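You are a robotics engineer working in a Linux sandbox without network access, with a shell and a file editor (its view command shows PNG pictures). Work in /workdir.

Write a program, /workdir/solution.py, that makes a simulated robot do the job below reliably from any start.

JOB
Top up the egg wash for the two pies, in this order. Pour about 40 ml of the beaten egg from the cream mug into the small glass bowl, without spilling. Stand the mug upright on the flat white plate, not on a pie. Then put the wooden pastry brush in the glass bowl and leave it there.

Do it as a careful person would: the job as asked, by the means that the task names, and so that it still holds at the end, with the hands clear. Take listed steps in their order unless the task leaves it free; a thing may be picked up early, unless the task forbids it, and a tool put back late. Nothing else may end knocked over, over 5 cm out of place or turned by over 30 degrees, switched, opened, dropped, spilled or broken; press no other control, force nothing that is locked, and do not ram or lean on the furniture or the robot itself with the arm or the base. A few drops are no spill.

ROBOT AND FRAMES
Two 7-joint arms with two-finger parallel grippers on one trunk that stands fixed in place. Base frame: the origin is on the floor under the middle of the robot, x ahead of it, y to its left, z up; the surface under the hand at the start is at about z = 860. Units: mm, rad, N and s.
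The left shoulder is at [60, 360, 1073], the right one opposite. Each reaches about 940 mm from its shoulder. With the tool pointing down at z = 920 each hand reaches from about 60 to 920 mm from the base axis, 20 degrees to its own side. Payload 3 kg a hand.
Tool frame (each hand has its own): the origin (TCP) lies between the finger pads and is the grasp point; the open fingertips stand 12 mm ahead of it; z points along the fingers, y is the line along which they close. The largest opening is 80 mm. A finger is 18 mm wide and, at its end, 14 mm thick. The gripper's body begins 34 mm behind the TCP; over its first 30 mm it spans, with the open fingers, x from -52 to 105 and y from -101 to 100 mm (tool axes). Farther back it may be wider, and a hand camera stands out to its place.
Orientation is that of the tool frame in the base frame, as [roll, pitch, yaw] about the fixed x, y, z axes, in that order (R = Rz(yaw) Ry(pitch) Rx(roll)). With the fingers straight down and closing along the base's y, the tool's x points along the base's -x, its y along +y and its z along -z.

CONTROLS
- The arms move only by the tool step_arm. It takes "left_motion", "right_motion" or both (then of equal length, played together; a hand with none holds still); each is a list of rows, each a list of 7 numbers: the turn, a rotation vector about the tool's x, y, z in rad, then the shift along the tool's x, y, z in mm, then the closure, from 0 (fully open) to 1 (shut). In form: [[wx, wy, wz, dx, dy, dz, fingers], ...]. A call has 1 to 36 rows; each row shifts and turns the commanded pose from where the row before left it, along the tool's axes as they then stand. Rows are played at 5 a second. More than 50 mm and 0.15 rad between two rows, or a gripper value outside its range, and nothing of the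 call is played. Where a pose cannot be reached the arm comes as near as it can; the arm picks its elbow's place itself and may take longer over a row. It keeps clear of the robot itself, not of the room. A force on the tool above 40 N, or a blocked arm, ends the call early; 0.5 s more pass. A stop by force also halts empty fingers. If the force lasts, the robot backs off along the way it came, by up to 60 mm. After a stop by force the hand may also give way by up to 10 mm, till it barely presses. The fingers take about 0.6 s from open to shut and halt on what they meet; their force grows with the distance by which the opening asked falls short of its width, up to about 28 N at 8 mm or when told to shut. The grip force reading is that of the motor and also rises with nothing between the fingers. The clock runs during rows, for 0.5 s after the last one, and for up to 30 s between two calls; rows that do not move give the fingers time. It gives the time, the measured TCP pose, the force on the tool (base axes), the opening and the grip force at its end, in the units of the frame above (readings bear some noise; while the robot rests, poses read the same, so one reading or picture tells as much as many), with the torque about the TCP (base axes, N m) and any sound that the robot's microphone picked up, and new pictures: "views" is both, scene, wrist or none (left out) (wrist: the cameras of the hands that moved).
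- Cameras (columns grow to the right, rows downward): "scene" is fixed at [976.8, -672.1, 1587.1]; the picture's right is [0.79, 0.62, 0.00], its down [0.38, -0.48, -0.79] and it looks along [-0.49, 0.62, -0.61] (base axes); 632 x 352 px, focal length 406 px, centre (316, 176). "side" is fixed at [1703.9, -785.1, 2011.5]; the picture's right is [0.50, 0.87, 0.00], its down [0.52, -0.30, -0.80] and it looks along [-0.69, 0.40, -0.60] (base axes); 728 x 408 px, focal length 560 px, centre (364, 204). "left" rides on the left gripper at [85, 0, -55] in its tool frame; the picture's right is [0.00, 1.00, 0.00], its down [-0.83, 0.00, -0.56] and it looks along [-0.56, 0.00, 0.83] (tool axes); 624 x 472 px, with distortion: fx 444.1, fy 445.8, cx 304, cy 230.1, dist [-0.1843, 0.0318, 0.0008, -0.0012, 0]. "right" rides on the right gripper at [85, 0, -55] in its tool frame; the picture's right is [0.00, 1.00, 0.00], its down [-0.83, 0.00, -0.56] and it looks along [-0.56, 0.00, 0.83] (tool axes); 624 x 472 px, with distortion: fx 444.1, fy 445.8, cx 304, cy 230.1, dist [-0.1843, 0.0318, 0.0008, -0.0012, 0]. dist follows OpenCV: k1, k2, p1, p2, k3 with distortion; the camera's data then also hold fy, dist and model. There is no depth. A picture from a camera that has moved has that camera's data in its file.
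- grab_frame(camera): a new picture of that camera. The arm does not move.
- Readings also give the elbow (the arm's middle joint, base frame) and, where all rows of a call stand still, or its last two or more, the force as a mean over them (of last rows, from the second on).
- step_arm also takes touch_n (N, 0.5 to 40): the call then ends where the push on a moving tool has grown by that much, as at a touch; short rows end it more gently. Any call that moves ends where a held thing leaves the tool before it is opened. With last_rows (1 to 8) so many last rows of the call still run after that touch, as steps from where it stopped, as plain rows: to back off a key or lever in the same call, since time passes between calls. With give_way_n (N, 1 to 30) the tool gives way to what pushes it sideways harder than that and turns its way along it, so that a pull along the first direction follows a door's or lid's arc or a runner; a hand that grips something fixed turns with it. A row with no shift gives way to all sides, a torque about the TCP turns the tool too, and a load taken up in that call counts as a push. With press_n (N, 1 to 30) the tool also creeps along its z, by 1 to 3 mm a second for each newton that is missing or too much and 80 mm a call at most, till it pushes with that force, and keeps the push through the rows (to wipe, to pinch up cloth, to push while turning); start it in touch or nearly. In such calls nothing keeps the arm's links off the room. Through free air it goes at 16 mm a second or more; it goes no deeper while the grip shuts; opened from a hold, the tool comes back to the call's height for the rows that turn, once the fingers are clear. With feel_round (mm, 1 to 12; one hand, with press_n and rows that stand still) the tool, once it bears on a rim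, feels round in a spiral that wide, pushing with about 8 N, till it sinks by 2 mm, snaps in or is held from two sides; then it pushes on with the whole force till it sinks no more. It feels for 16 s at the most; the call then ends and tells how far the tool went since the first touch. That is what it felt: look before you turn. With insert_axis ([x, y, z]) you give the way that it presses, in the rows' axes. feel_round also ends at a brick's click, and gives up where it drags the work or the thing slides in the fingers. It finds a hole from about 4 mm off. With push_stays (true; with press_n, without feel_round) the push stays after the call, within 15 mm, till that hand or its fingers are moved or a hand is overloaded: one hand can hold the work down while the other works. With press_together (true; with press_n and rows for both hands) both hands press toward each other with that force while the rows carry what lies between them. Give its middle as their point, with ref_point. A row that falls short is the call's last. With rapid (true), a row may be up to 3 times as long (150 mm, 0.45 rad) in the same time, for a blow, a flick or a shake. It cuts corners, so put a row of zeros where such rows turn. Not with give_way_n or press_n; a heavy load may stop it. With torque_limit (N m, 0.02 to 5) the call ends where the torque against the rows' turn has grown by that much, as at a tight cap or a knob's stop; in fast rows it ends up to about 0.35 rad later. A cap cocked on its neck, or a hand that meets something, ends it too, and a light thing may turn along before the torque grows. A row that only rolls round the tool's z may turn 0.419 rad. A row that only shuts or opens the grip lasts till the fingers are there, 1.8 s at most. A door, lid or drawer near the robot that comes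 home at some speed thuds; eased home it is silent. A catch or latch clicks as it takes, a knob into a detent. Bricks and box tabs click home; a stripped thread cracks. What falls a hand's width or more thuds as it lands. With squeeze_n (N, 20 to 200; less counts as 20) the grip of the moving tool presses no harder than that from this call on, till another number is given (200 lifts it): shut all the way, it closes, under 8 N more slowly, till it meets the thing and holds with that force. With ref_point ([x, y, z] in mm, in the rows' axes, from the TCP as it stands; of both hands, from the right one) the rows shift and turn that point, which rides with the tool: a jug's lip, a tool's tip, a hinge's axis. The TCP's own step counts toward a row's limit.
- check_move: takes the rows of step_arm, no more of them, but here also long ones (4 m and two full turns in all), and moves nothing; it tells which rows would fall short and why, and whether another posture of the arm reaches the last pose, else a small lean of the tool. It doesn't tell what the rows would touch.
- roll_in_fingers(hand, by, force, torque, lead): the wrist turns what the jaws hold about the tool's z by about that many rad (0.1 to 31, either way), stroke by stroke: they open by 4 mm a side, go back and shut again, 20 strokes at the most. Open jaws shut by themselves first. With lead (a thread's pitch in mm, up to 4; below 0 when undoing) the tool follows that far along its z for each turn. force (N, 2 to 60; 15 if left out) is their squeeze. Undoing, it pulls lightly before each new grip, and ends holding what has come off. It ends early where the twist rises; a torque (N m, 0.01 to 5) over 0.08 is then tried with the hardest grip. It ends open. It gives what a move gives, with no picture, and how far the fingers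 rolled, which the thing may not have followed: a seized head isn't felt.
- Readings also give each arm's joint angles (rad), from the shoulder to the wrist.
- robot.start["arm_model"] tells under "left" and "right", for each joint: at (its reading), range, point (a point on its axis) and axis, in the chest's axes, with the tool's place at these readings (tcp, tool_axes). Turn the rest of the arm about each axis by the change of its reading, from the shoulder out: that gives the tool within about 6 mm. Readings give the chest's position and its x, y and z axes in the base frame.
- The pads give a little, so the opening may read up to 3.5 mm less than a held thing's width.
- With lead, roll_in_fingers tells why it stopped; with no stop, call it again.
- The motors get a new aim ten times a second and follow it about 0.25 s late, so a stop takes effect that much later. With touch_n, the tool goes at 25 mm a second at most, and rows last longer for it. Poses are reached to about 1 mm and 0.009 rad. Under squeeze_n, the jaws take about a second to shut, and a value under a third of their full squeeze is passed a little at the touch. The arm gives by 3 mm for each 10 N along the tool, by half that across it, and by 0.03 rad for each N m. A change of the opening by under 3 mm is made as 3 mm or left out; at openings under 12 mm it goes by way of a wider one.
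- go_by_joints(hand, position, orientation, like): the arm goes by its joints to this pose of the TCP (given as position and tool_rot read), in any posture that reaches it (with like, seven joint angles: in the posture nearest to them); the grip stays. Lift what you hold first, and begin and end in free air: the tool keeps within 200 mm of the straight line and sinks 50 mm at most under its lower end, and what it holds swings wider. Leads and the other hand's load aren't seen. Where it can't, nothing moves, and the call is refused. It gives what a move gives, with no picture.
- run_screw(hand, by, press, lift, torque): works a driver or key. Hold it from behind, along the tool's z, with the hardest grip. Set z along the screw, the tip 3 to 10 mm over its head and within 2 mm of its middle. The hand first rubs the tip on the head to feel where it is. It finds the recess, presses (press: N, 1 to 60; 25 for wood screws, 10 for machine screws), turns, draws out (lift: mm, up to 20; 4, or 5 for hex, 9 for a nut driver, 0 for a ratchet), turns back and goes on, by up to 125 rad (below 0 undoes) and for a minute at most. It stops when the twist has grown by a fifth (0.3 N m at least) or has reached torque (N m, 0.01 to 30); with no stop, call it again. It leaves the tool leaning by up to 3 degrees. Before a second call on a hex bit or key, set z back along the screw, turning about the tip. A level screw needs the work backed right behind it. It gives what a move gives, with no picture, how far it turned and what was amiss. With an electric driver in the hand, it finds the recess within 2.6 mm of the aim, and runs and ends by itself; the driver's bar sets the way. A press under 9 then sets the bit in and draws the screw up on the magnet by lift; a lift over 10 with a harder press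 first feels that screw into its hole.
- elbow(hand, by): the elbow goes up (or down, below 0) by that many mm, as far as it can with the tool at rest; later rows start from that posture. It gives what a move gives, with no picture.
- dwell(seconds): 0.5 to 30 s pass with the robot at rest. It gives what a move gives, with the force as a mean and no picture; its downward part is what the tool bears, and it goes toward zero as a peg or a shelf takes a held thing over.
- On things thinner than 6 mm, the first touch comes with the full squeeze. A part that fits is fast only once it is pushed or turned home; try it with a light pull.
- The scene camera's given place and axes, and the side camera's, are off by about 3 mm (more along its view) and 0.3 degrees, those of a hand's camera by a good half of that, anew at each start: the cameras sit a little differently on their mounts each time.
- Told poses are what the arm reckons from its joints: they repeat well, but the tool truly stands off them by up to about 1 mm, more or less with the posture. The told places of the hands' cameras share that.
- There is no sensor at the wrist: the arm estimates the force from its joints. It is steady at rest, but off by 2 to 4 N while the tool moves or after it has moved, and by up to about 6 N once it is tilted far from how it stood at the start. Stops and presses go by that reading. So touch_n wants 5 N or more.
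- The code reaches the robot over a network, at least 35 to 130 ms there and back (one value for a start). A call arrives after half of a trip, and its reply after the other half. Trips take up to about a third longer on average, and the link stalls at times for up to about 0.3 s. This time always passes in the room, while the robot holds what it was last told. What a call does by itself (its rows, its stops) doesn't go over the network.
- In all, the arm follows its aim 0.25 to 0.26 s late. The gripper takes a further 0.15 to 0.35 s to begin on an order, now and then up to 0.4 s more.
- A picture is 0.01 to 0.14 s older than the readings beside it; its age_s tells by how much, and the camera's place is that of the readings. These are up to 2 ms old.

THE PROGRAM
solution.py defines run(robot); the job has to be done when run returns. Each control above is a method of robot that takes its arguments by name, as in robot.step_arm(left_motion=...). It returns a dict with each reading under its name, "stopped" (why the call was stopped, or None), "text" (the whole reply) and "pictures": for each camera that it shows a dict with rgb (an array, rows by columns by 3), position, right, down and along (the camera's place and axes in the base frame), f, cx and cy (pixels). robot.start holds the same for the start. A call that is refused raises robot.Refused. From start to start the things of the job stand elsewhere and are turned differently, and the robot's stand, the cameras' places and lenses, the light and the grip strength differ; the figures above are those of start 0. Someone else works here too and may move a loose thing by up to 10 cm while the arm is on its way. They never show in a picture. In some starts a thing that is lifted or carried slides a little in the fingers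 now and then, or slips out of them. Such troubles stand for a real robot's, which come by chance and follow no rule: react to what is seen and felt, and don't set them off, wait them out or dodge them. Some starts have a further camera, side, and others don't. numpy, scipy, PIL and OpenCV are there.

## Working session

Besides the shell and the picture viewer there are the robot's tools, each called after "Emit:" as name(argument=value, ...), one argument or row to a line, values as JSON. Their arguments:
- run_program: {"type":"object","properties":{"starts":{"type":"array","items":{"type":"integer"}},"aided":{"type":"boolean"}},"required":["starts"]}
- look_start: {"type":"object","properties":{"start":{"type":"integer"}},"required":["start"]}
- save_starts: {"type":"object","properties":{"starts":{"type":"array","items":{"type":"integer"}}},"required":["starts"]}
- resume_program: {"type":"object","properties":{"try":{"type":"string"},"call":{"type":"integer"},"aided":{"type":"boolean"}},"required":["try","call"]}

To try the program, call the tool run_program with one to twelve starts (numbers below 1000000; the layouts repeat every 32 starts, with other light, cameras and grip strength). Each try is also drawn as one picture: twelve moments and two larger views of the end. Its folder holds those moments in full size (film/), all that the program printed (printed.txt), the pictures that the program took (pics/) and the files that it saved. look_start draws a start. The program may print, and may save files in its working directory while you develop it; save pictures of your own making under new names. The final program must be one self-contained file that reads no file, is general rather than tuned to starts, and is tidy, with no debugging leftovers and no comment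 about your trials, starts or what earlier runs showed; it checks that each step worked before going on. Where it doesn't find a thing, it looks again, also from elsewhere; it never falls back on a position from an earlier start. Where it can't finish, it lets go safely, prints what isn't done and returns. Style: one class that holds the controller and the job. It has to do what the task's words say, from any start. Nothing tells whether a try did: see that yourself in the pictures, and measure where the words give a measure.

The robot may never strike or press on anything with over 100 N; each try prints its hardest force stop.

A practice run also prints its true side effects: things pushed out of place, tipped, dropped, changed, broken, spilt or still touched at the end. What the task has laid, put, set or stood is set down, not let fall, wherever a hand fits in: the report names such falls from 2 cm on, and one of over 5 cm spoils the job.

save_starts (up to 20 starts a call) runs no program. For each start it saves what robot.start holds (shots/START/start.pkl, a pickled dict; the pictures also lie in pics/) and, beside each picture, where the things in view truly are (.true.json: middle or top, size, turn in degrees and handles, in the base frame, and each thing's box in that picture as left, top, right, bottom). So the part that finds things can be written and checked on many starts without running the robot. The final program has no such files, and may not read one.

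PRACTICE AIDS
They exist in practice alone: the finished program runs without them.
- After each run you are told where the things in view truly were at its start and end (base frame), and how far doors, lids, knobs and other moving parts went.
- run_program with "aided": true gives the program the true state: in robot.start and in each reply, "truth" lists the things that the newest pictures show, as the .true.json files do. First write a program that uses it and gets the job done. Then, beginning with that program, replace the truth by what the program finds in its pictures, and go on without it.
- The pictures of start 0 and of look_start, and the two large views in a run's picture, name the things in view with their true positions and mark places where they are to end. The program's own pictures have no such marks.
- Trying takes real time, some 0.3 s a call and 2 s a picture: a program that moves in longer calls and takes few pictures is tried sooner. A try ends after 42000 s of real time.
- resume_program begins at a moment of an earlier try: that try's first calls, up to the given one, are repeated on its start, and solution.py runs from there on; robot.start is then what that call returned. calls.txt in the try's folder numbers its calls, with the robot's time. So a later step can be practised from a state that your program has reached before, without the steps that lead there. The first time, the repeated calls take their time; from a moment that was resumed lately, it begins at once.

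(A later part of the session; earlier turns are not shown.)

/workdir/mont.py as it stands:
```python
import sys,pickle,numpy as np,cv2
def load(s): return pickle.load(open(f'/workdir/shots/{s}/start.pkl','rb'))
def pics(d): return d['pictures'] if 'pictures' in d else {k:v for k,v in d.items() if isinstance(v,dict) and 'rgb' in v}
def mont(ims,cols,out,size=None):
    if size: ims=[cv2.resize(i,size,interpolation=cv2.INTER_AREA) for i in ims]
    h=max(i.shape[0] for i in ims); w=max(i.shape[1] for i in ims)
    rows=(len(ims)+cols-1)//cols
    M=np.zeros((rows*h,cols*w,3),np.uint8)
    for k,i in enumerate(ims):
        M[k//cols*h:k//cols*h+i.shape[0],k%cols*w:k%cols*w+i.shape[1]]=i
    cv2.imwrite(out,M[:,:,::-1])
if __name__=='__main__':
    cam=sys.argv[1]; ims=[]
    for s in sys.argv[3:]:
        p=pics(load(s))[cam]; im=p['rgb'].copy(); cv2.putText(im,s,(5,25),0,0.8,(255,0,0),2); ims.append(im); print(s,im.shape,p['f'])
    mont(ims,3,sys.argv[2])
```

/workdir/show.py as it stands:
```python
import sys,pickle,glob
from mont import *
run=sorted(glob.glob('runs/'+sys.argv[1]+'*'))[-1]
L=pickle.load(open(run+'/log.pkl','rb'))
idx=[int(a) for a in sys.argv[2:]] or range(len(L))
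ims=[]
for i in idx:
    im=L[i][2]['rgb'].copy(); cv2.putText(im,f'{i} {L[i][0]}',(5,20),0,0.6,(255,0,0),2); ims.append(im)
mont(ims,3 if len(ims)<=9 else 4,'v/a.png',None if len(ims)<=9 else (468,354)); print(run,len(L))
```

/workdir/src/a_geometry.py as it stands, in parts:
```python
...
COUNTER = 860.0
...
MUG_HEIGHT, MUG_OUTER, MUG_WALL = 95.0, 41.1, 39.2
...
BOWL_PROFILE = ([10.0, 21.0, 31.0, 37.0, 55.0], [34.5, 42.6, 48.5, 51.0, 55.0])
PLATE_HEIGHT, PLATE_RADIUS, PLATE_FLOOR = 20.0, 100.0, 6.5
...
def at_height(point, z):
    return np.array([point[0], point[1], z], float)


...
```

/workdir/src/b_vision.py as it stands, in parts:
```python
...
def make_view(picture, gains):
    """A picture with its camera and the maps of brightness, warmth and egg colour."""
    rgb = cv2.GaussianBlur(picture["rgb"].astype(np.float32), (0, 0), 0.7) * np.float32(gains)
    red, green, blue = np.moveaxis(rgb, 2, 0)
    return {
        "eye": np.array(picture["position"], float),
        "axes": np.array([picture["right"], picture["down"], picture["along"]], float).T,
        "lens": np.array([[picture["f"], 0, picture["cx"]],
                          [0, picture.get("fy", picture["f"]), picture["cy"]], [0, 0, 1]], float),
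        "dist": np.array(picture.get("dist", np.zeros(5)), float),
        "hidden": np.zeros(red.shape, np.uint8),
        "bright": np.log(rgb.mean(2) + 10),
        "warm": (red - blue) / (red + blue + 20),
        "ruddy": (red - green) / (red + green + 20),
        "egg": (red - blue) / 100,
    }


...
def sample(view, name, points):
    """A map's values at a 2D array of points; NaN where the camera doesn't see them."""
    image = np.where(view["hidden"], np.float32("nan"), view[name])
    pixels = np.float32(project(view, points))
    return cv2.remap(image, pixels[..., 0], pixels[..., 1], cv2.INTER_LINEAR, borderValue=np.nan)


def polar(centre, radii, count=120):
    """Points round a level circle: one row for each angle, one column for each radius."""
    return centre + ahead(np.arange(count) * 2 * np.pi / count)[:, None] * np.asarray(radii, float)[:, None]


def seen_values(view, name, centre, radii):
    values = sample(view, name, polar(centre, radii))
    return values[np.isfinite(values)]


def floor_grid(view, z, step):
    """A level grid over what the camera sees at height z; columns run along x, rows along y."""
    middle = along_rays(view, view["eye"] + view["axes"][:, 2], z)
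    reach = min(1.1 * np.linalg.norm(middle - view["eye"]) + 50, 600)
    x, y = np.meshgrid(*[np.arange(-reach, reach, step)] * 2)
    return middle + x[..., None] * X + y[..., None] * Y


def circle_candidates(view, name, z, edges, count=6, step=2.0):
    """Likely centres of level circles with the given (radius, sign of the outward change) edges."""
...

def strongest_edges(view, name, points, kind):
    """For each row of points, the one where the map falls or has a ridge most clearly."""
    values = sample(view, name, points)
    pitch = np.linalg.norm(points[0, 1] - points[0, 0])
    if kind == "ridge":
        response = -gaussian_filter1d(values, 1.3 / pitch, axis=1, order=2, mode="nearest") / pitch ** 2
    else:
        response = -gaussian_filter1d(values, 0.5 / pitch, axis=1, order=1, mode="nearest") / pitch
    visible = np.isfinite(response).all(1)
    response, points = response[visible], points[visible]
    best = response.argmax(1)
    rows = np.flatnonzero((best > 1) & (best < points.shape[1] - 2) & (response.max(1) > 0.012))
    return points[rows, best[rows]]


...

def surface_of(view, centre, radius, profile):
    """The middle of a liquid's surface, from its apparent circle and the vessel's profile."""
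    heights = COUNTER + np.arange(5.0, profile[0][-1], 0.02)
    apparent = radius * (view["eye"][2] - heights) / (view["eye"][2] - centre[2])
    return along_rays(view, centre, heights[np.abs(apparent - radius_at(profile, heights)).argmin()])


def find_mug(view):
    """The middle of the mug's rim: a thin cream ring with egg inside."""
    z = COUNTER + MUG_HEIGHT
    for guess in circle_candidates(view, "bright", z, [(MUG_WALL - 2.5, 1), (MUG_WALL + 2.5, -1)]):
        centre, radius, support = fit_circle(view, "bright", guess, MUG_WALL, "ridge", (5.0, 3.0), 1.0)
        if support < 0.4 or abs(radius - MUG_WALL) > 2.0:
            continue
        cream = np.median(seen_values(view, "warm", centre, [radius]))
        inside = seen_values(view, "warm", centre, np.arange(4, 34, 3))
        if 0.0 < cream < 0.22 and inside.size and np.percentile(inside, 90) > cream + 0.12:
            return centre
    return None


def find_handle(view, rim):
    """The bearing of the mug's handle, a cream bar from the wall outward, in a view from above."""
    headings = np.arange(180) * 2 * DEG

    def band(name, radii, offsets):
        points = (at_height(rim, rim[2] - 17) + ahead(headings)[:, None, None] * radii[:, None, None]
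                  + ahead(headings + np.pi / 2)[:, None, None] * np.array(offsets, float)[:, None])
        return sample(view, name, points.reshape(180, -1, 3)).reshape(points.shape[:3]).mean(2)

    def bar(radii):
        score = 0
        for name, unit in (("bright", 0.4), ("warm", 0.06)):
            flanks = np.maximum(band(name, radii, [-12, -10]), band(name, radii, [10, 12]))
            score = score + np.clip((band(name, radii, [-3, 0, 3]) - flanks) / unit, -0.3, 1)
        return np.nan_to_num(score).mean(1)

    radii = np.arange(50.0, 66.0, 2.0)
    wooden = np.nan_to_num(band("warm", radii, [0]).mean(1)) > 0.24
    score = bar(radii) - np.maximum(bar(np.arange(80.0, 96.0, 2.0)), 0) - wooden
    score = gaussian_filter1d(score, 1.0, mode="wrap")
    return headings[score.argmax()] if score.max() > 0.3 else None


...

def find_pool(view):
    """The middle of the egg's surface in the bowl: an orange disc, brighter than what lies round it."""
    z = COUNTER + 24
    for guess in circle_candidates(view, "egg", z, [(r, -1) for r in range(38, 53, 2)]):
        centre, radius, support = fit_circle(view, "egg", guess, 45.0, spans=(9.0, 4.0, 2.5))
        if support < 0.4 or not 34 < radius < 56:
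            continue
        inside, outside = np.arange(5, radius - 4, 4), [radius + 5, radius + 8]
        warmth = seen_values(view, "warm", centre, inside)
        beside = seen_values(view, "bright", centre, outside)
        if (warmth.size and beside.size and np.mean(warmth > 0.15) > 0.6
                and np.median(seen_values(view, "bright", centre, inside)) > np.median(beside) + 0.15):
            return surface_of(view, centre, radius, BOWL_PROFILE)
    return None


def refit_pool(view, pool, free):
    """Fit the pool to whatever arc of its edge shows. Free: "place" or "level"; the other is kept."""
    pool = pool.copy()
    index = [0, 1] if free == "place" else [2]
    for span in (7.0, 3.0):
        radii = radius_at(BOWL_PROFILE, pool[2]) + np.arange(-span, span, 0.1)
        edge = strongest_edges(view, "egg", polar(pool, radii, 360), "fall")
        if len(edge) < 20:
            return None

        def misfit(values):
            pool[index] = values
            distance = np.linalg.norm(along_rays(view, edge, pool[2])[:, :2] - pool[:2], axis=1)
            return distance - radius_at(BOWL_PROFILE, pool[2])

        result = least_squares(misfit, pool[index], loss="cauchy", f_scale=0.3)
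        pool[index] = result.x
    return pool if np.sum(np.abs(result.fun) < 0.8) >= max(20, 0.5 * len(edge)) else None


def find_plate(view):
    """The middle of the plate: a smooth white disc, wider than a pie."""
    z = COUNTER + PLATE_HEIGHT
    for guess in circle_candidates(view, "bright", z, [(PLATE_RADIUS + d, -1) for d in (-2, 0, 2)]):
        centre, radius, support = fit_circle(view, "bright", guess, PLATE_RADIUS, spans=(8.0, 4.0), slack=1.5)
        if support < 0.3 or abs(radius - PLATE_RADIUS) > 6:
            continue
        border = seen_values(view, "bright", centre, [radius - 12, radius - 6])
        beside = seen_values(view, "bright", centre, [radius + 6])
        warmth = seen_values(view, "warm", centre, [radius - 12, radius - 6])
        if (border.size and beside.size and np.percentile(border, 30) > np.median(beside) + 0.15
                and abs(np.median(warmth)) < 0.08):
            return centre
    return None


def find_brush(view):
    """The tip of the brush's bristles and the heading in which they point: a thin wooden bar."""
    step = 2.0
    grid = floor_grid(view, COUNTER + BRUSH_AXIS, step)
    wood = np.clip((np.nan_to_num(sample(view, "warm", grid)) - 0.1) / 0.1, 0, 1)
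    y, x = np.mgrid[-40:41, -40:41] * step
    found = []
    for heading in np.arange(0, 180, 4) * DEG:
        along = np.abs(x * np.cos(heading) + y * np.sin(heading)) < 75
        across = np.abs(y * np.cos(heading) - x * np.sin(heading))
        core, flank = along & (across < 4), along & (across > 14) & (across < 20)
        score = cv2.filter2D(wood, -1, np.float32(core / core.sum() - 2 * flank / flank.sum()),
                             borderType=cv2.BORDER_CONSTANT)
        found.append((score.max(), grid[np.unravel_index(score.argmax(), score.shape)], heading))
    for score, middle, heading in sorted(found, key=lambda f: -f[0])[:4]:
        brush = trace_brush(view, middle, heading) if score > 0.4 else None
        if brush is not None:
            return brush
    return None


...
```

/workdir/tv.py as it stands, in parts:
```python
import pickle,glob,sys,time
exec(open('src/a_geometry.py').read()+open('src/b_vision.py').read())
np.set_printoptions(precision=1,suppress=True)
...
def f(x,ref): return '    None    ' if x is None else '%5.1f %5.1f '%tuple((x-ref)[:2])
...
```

View /workdir/v/mug.png

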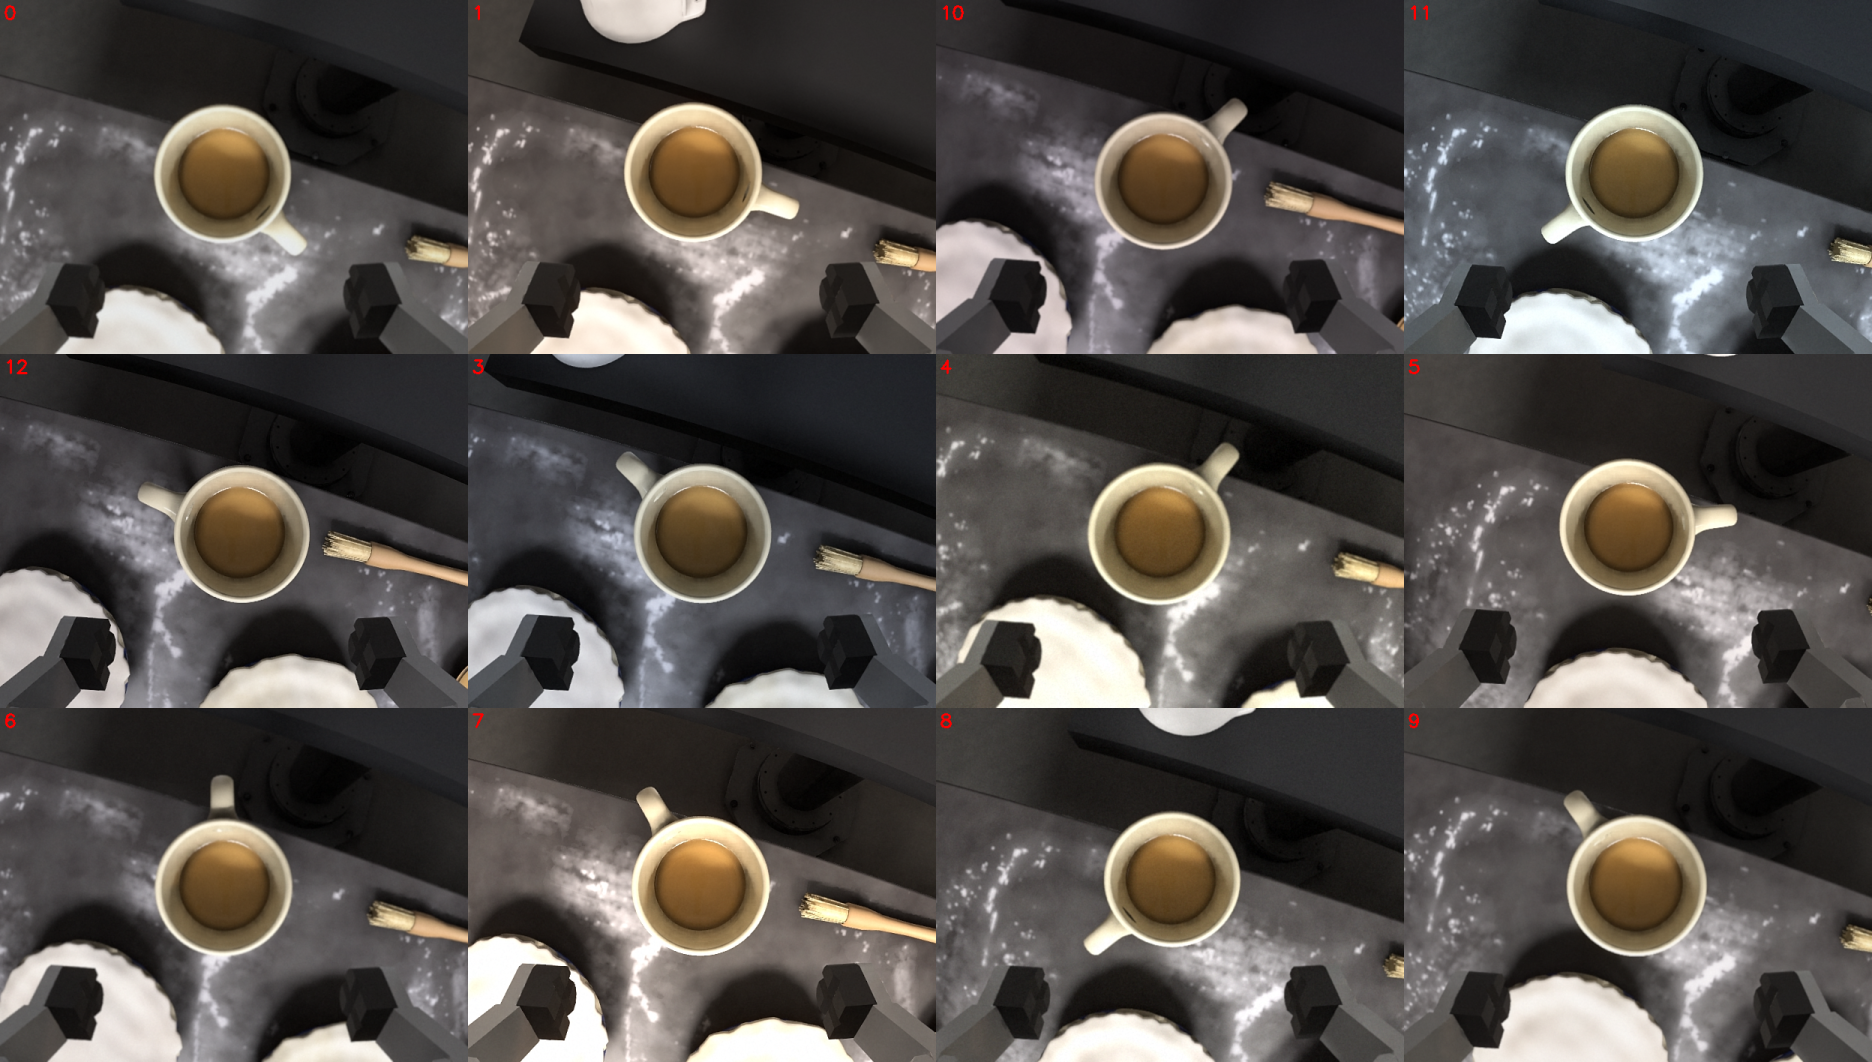

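View /workdir/v/bowl.png

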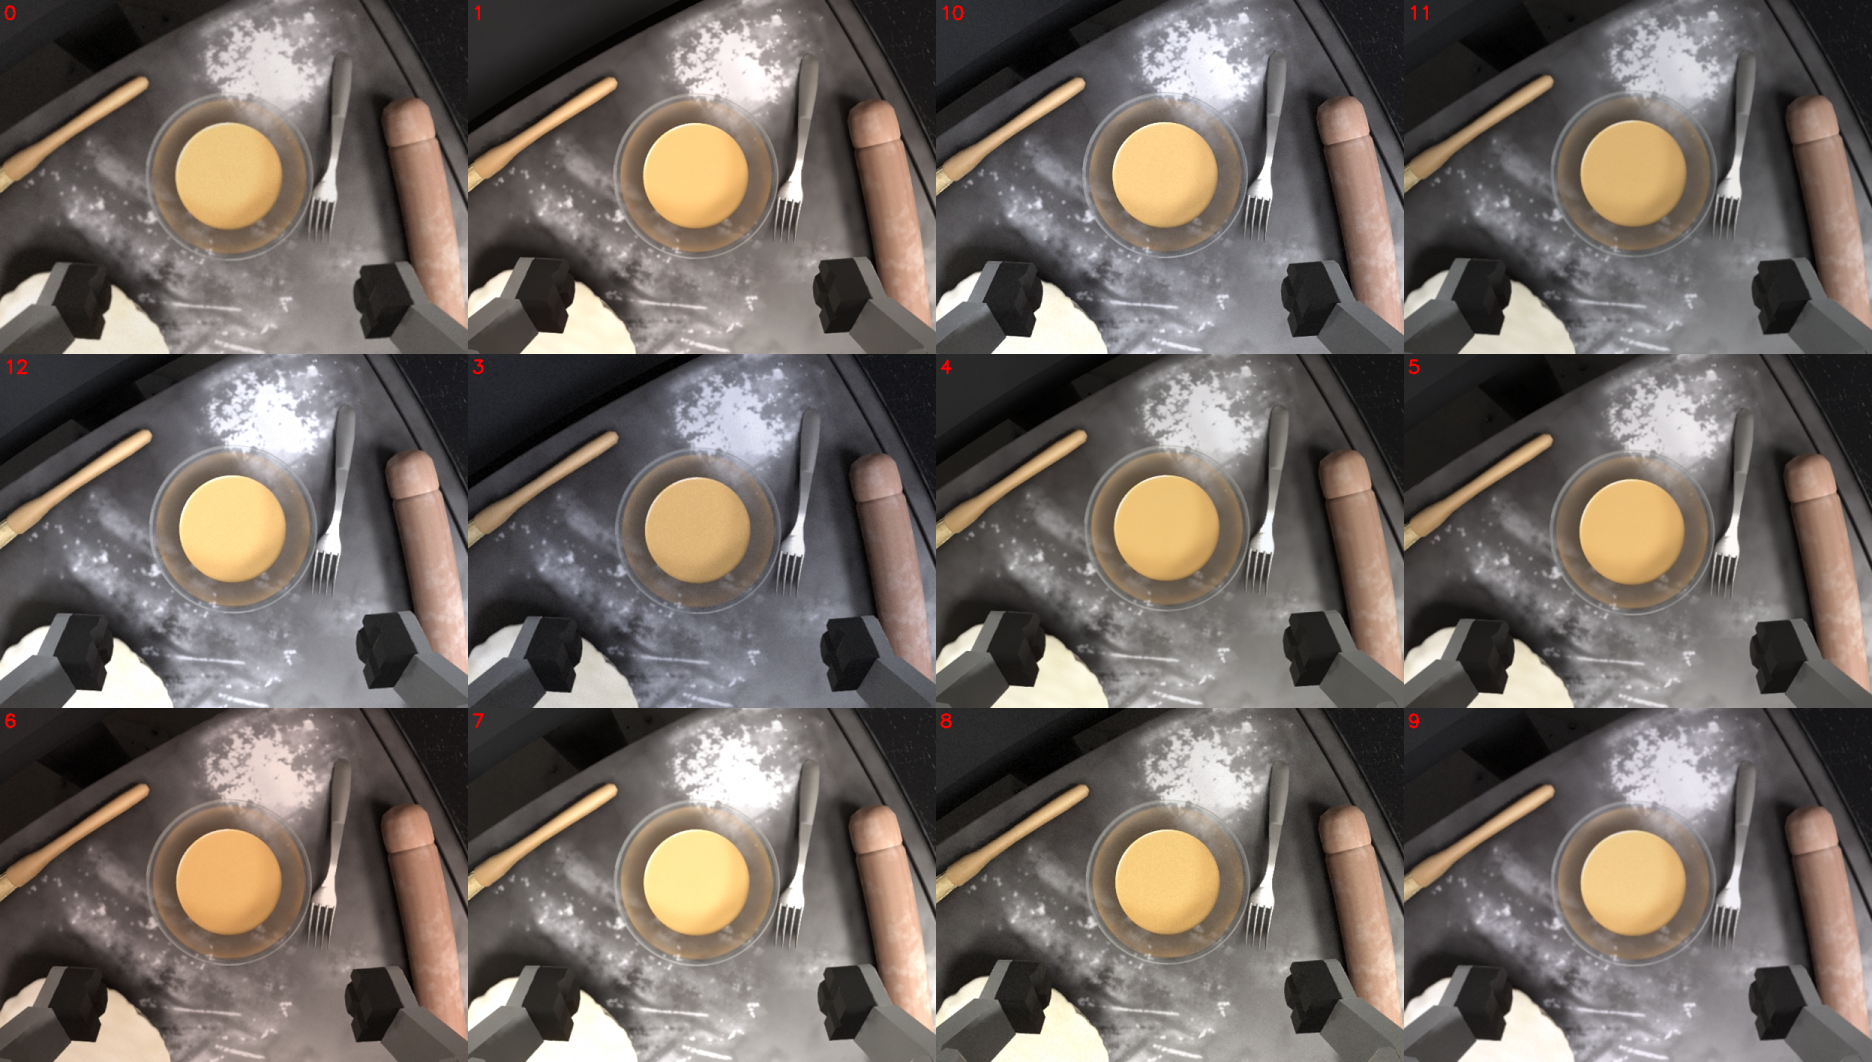

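```bash
cd /workdir; python - <<'E'
import pickle
for r in ('008_start2','009_start2','010_start2','011_start2','012_start18'):
    L=pickle.load(open('runs/%s/log.pkl'%r,'rb')); print(r,[(i,l[0]) for i,l in enumerate(L)])
E
python show.py 008 6 7 8 11 13 21 25 39 52
```

```text
008_start2 [(0, 'bowl 0 0'), (1, 'bowl 0 1'), (2, 'bowl 0 2'), (3, 'mug 0 0'), (4, 'mug 0 1'), (5, 'mug 0 2'), (6, 'pre15 0'), (7, 'pre 0'), (8, 'pour 0 0.5'), (9, 'pour 0 1'), (10, 'pour 0 2'), (11, 'pour 0 4'), (12, 'side 0'), (13, 'post15 0'), (14, 'released'), (15, 'bowl 1 0'), (16, 'bowl 1 1'), (17, 'bowl 1 2'), (18, 'mug 1 0'), (19, 'mug 1 1'), (20, 'mug 1 2'), (21, 'pre15 1'), (22, 'pre 1'), (23, 'pour 1 0.5'), (24, 'pour 1 1'), (25, 'pour 1 2'), (26, 'pour 1 4'), (27, 'side 1'), (28, 'post15 1'), (29, 'released'), (30, 'bowl 2 0'), (31, 'bowl 2 1'), (32, 'bowl 2 2'), (33, 'mug 2 0'), (34, 'mug 2 1'), (35, 'mug 2 2'), (36, 'pre15 2'), (37, 'pre 2'), (38, 'pour 2 0.5'), (39, 'pour 2 1'), (40, 'pour 2 2'), (41, 'pour 2 4'), (42, 'side 2'), (43, 'post15 2'), (44, 'released'), (45, 'bowl 3 0'), (46, 'bowl 3 1'), (47, 'bowl 3 2'), (48, 'mug 3 0'), (49, 'mug 3 1'), (50, 'mug 3 2'), (51, 'pre15 3'), (52, 'pre 3'), (53, 'pour 3 0.5'), (54, 'pour 3 1'), (55, 'pour 3 2'), (56, 'pour 3 4'), (57, 'side 3'), (58, 'post15 3'), (59, 'released'), (60, 'bowl 4 0'), (61, 'bowl 4 1'), (62, 'bowl 4 2'), (63, 'mug 4 0'), (64, 'mug 4 1'), (65, 'mug 4 2')]
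runs/008_start2 66Traceback (most recent call last):
  File "<stdin>", line 3, in <module>
FileNotFoundError: [Errno 2] No such file or directory: 'runs/009_start2/log.pkl'
```

View /workdir/v/a.png

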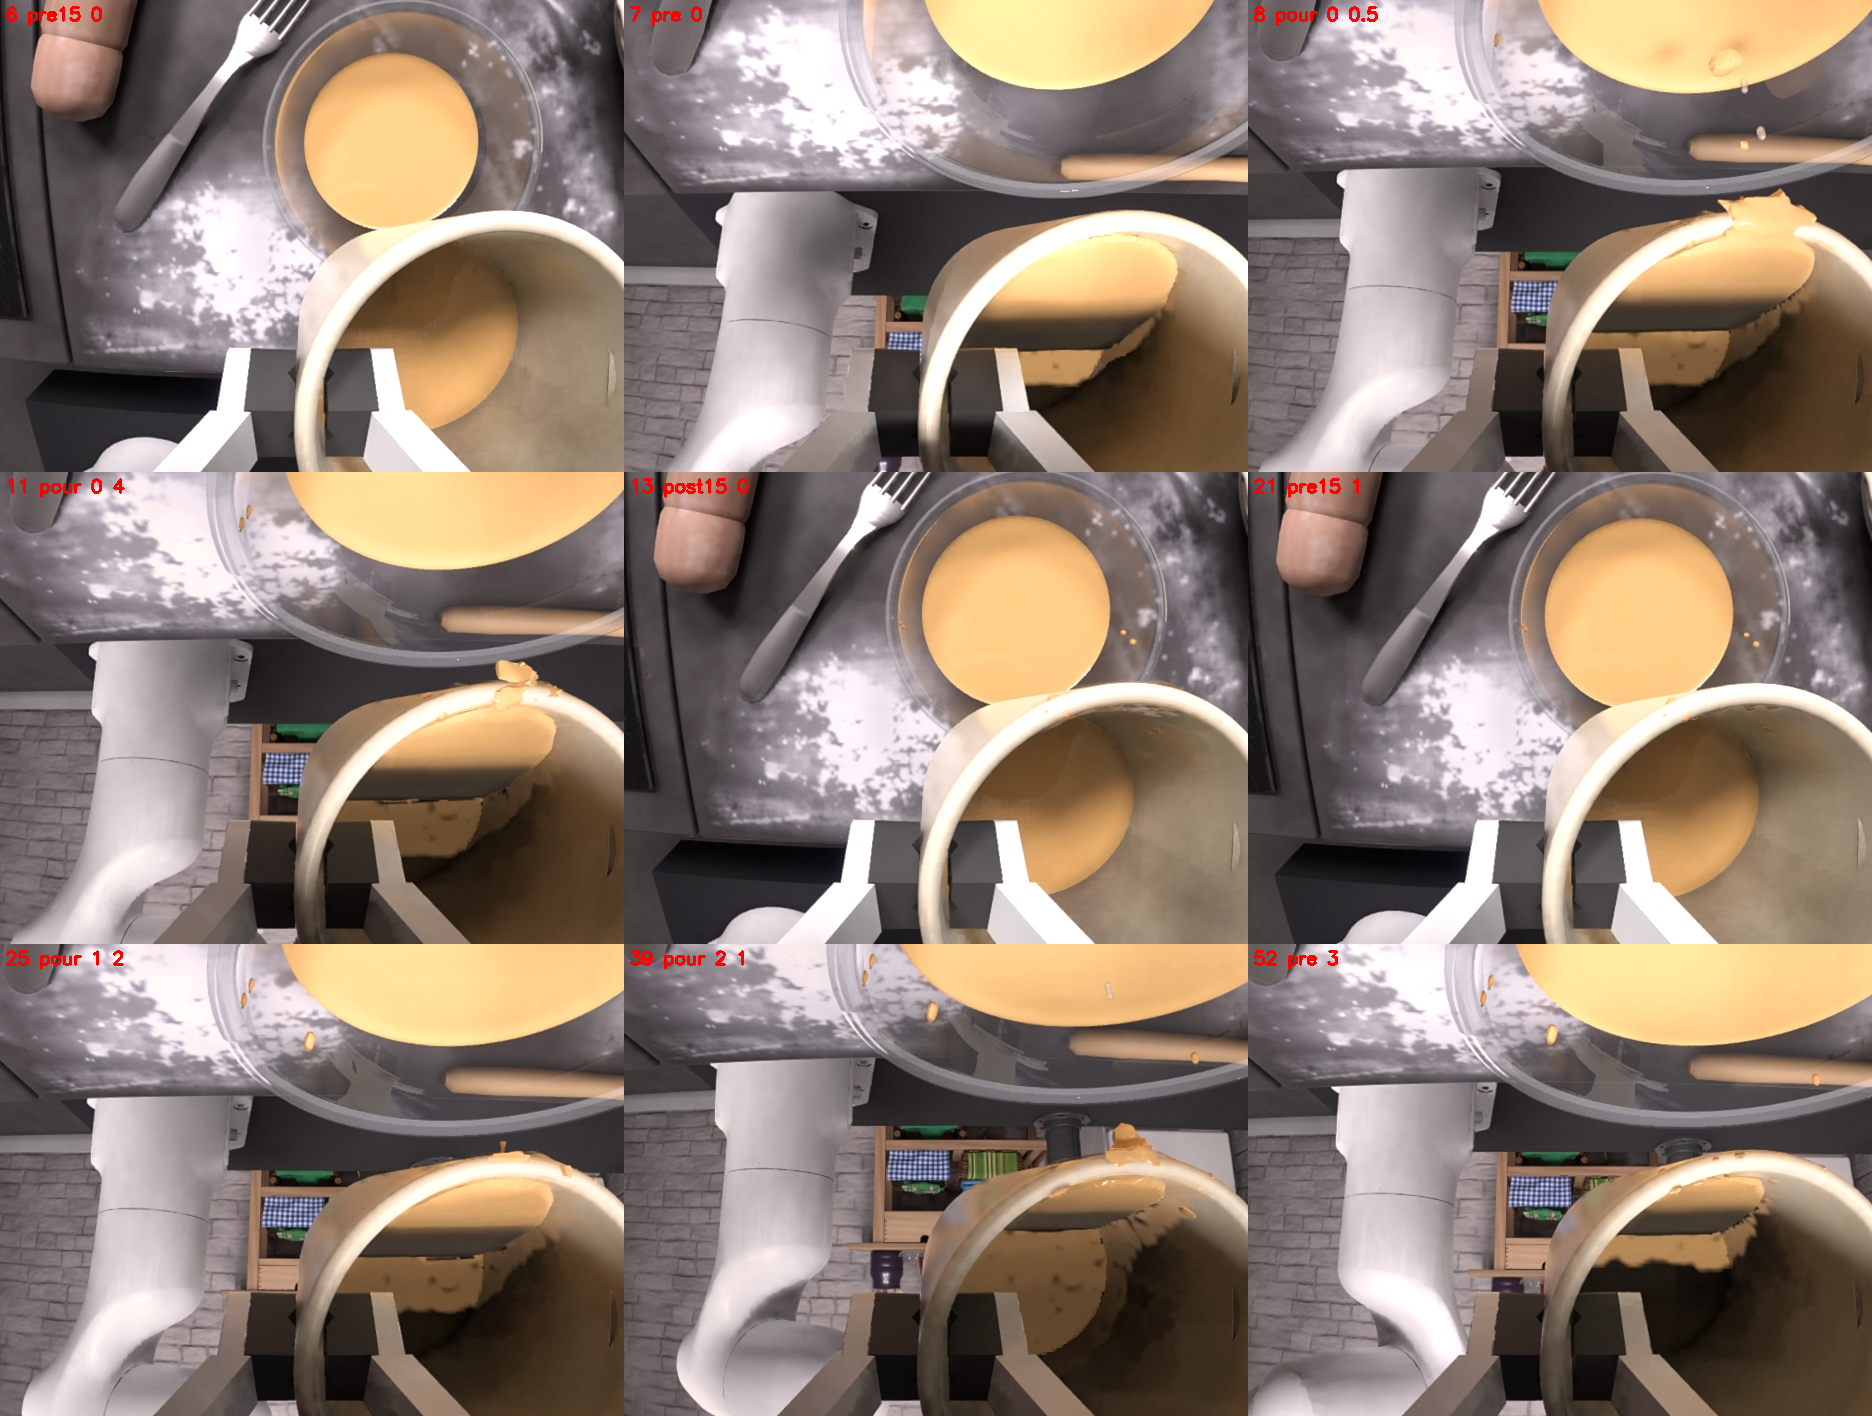

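```bash
cd /workdir; python - <<'E'
s=open('src/b_vision.py').read()
s=s.replace('''        "ruddy": (red - green) / (red + green + 20),\n''','')
a=s.index('def strongest_edges'); b=s.index('def surface_of')
s=s[:a]+'''def strongest_edges(view, name, points, kind="fall"):
    """In each row of points, the one where the map falls or has a ridge most clearly; and how many rows show."""
    values = sample(view, name, points)
    pitch = np.linalg.norm(points[0, 1] - points[0, 0])
    if kind == "ridge":
        response = -gaussian_filter1d(values, 1.3 / pitch, axis=1, order=2, mode="nearest") / pitch ** 2
    else:
        response = -gaussian_filter1d(values, 0.5 / pitch, axis=1, order=1, mode="nearest") / pitch
    visible = np.isfinite(response).all(1)
    response, points = response[visible], points[visible]
    best = response.argmax(1)
    rows = np.flatnonzero((best > 1) & (best < points.shape[1] - 2) & (response.max(1) > 0.012))
    return points[rows, best[rows]], len(points)


def fit_circle(view, name, centre, radius, kind="fall", spans=(6.0, 3.0), slack=0.8):
    """Centre, radius and the share of the visible arc (half a turn at least) that bears them out."""
    fit, support = np.array([centre[0], centre[1], radius], float), 0.0
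    for span in spans:
        radii = fit[2] + np.arange(-span, span, 0.1)
        edge, visible = strongest_edges(view, name, polar(at_height(fit, centre[2]), radii), kind)
        if len(edge) < 15:
            return np.array(centre), radius, 0.0
        result = least_squares(lambda c: np.linalg.norm(edge[:, :2] - c[:2], axis=1) - c[2], fit,
                               loss="cauchy", f_scale=slack / 2)
        fit, support = result.x, np.sum(np.abs(result.fun) < slack) / max(visible, 60)
    return at_height(fit, centre[2]), fit[2], support


'''+s[b:]
a=s.index('def seen_values'); b=s.index('def floor_grid')
s=s[:a]+'''def typical(view, name, centre, radii, percent=50):
    """A percentile of a map over level circles; NaN if none of them shows."""
    values = sample(view, name, polar(centre, radii))
    values = values[np.isfinite(values)]
    return np.percentile(values, percent) if values.size else np.nan


'''+s[b:]
a=s.index('def find_mug(');b=s.index('def find_handle')
s=s[:a]+'''def find_mug(view):
    """The middle of the mug's rim: a thin cream ring with egg inside."""
    z = COUNTER + MUG_HEIGHT
    for guess in circle_candidates(view, "bright", z, [(MUG_WALL - 2.5, 1), (MUG_WALL + 2.5, -1)]):
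        centre, radius, support = fit_circle(view, "bright", guess, MUG_WALL, "ridge", (5.0, 3.0), 1.0)
        inside = np.arange(4, 34, 3)
        cream = typical(view, "warm", centre, [radius])
        if (support > 0.55 and abs(radius - MUG_WALL) < 2.0 and cream < 0.22
                and typical(view, "warm", centre, inside, 90) > cream + 0.12
                and typical(view, "bright", centre, [radius]) > typical(view, "bright", centre, inside) + 0.2):
            return centre
    return None


'''+s[b:]
a=s.index('def find_pool(');b=s.index('def refit_pool')
s=s[:a]+'''def find_pool(view):
    """The middle of the egg's surface in the bowl: an orange disc, brighter than what lies round it."""
    found = []
    for size in range(38, 51, 3):
        for guess in circle_candidates(view, "egg", COUNTER + 24, [(size, -1)], count=3):
            centre, radius, support = fit_circle(view, "egg", guess, size, spans=(4.0, 2.5))
            inside, outside = np.arange(5, radius - 2, 4), [radius + 4, radius + 8]
            if (support > 0.45 and 34 < radius < 54 and typical(view, "warm", centre, inside, 25) > 0.15
                    and typical(view, "bright", centre, inside) > typical(view, "bright", centre, outside) + 0.15):
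                contrast = typical(view, "egg", centre, [radius - 2], 30) - typical(view, "egg", centre, [radius + 2])
                found.append((support * np.nan_to_num(contrast), surface_of(view, centre, radius, BOWL_PROFILE)))
    return max(found, key=lambda f: f[0])[1] if found else None


'''+s[b:]
s=s.replace('edge = strongest_edges(view, "egg", polar(pool, radii, 360), "fall")','edge, _ = strongest_edges(view, "egg", polar(pool, radii, 360))')
a=s.index('def find_plate(');b=s.index('def find_brush')
s=s[:a]+'''def find_plate(view):
    """The middle of the plate: a smooth white disc, wider than a pie."""
    z = COUNTER + PLATE_HEIGHT
    for guess in circle_candidates(view, "bright", z, [(PLATE_RADIUS + d, -1) for d in (-2, 0, 2)]):
        centre, radius, support = fit_circle(view, "bright", guess, PLATE_RADIUS, spans=(8.0, 4.0), slack=1.5)
        border = [radius - 12, radius - 6]
        if (support > 0.6 and abs(radius - PLATE_RADIUS) < 6 and abs(typical(view, "warm", centre, border)) < 0.08
                and typical(view, "bright", centre, border, 20) > typical(view, "bright", centre, [radius + 6]) + 0.15):
            return centre
    return None


'''+s[b:]
open('src/b_vision.py','w').write(s)
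t=open('tv.py').read().replace('14.5','18.5')
open('tv.py','w').write(t)
E
python tv.py
```

```text
0  mug   2.7  -1.6   2.6  -0.8  h 1 V (98, 62.4) | pool   2.6   1.1   2.7   1.0 880.3 | plate   2.1  -1.4 | brush  -0.2   2.0 -87  -0.5   1.2 -87  1.5s
1  mug   2.5   2.7   1.3   2.4  h 1 V (91, 63.6) | pool   0.8  -0.5   0.3   0.1 879.8 | plate   2.7   2.5 | brush  -1.3   0.4 -87  -1.3  -1.3 -87  1.6s
10 mug   0.1  -0.6   0.3  -0.3  h 1 V (91, 63.6) | pool   1.2  -1.8   1.1  -1.9 880.6 | plate  -0.9  -0.8 | brush   0.7  -1.9 -87   0.9  -2.4 -86  1.4s
11 mug   2.5  -1.7   2.7  -1.1  h -1 V (88, 64.2) | pool  -0.9  -0.8  -0.9  -0.2 880.7 | plate   1.9  -0.2 | brush  -1.6  -0.6 -86  -0.9  -2.0 -86  1.5s
12 mug   3.2   2.8   2.2   2.2  h 0 V (101, 62.0) | pool   0.1   4.1   2.0   4.0 880.4 | plate   1.9   3.0 | brush  -2.0   4.2 -87  -1.1   3.1 -87  1.5s
     FALSE R2 pool [424.6 123.5 879. ] [421. 117. 887.]
3  mug  -0.2   1.1   0.1   1.0  h 0 V (103, 61.6) | pool   0.3   0.2   1.7   0.2 880.6 | plate  -0.0   2.6 | brush  -0.3   0.6 -87   0.4   0.3 -87  1.8s
4  mug  -1.0  -1.4  -0.5   0.2  h -1 V (78, 66.0) | pool  -0.0  -2.3  -0.4  -1.1 880.4 | plate  -0.5  -2.9 | brush  -1.6  -2.0 -87  -1.0  -2.6 -87  1.6s
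5  mug  -1.4   0.7  -1.3   0.1  h 0 V (84, 65.0) | pool   2.9   0.4   2.3  -0.7 880.3 | plate  -1.4  -0.3 | brush   1.4   1.2 -87   2.1  -1.0 -87  1.7s
6  mug  -2.4  -2.7  -1.3  -2.0  h 0 V (88, 64.3) | pool   0.6  -2.6  -0.2  -1.8 880.4 | plate  -3.4  -4.8 | brush  -1.8  -2.6 -87  -1.1  -3.1 -87  1.7s
7  mug  -1.9  -1.1  -1.1  -0.7  h 0 V (97, 62.7) | pool  -1.0   1.2   0.5   0.9 879.8 | plate  -2.3  -2.8 | brush  -4.1   1.7 -87  -2.5   1.1 -87  1.7s
8  mug   0.3   3.2  -0.4   1.9  h -1 V (89, 64.0) | pool  -0.6   3.1  -0.0   3.0 879.5 | plate  -2.4   3.9 | brush  -1.4   3.9 -87  -2.3   0.4 -87  1.6s
9  mug   1.5  -2.2   1.1  -0.5  h 0 V (106, 61.0) | pool   1.8  -0.5   0.1  -0.0 880.4 | plate   1.6  -2.0 | brush   0.3  -0.3 -87  -0.2  -1.2 -87  1.7s
```

```bash
cd /workdir; python show.py 012
```

```text
runs/012_start18 17
```

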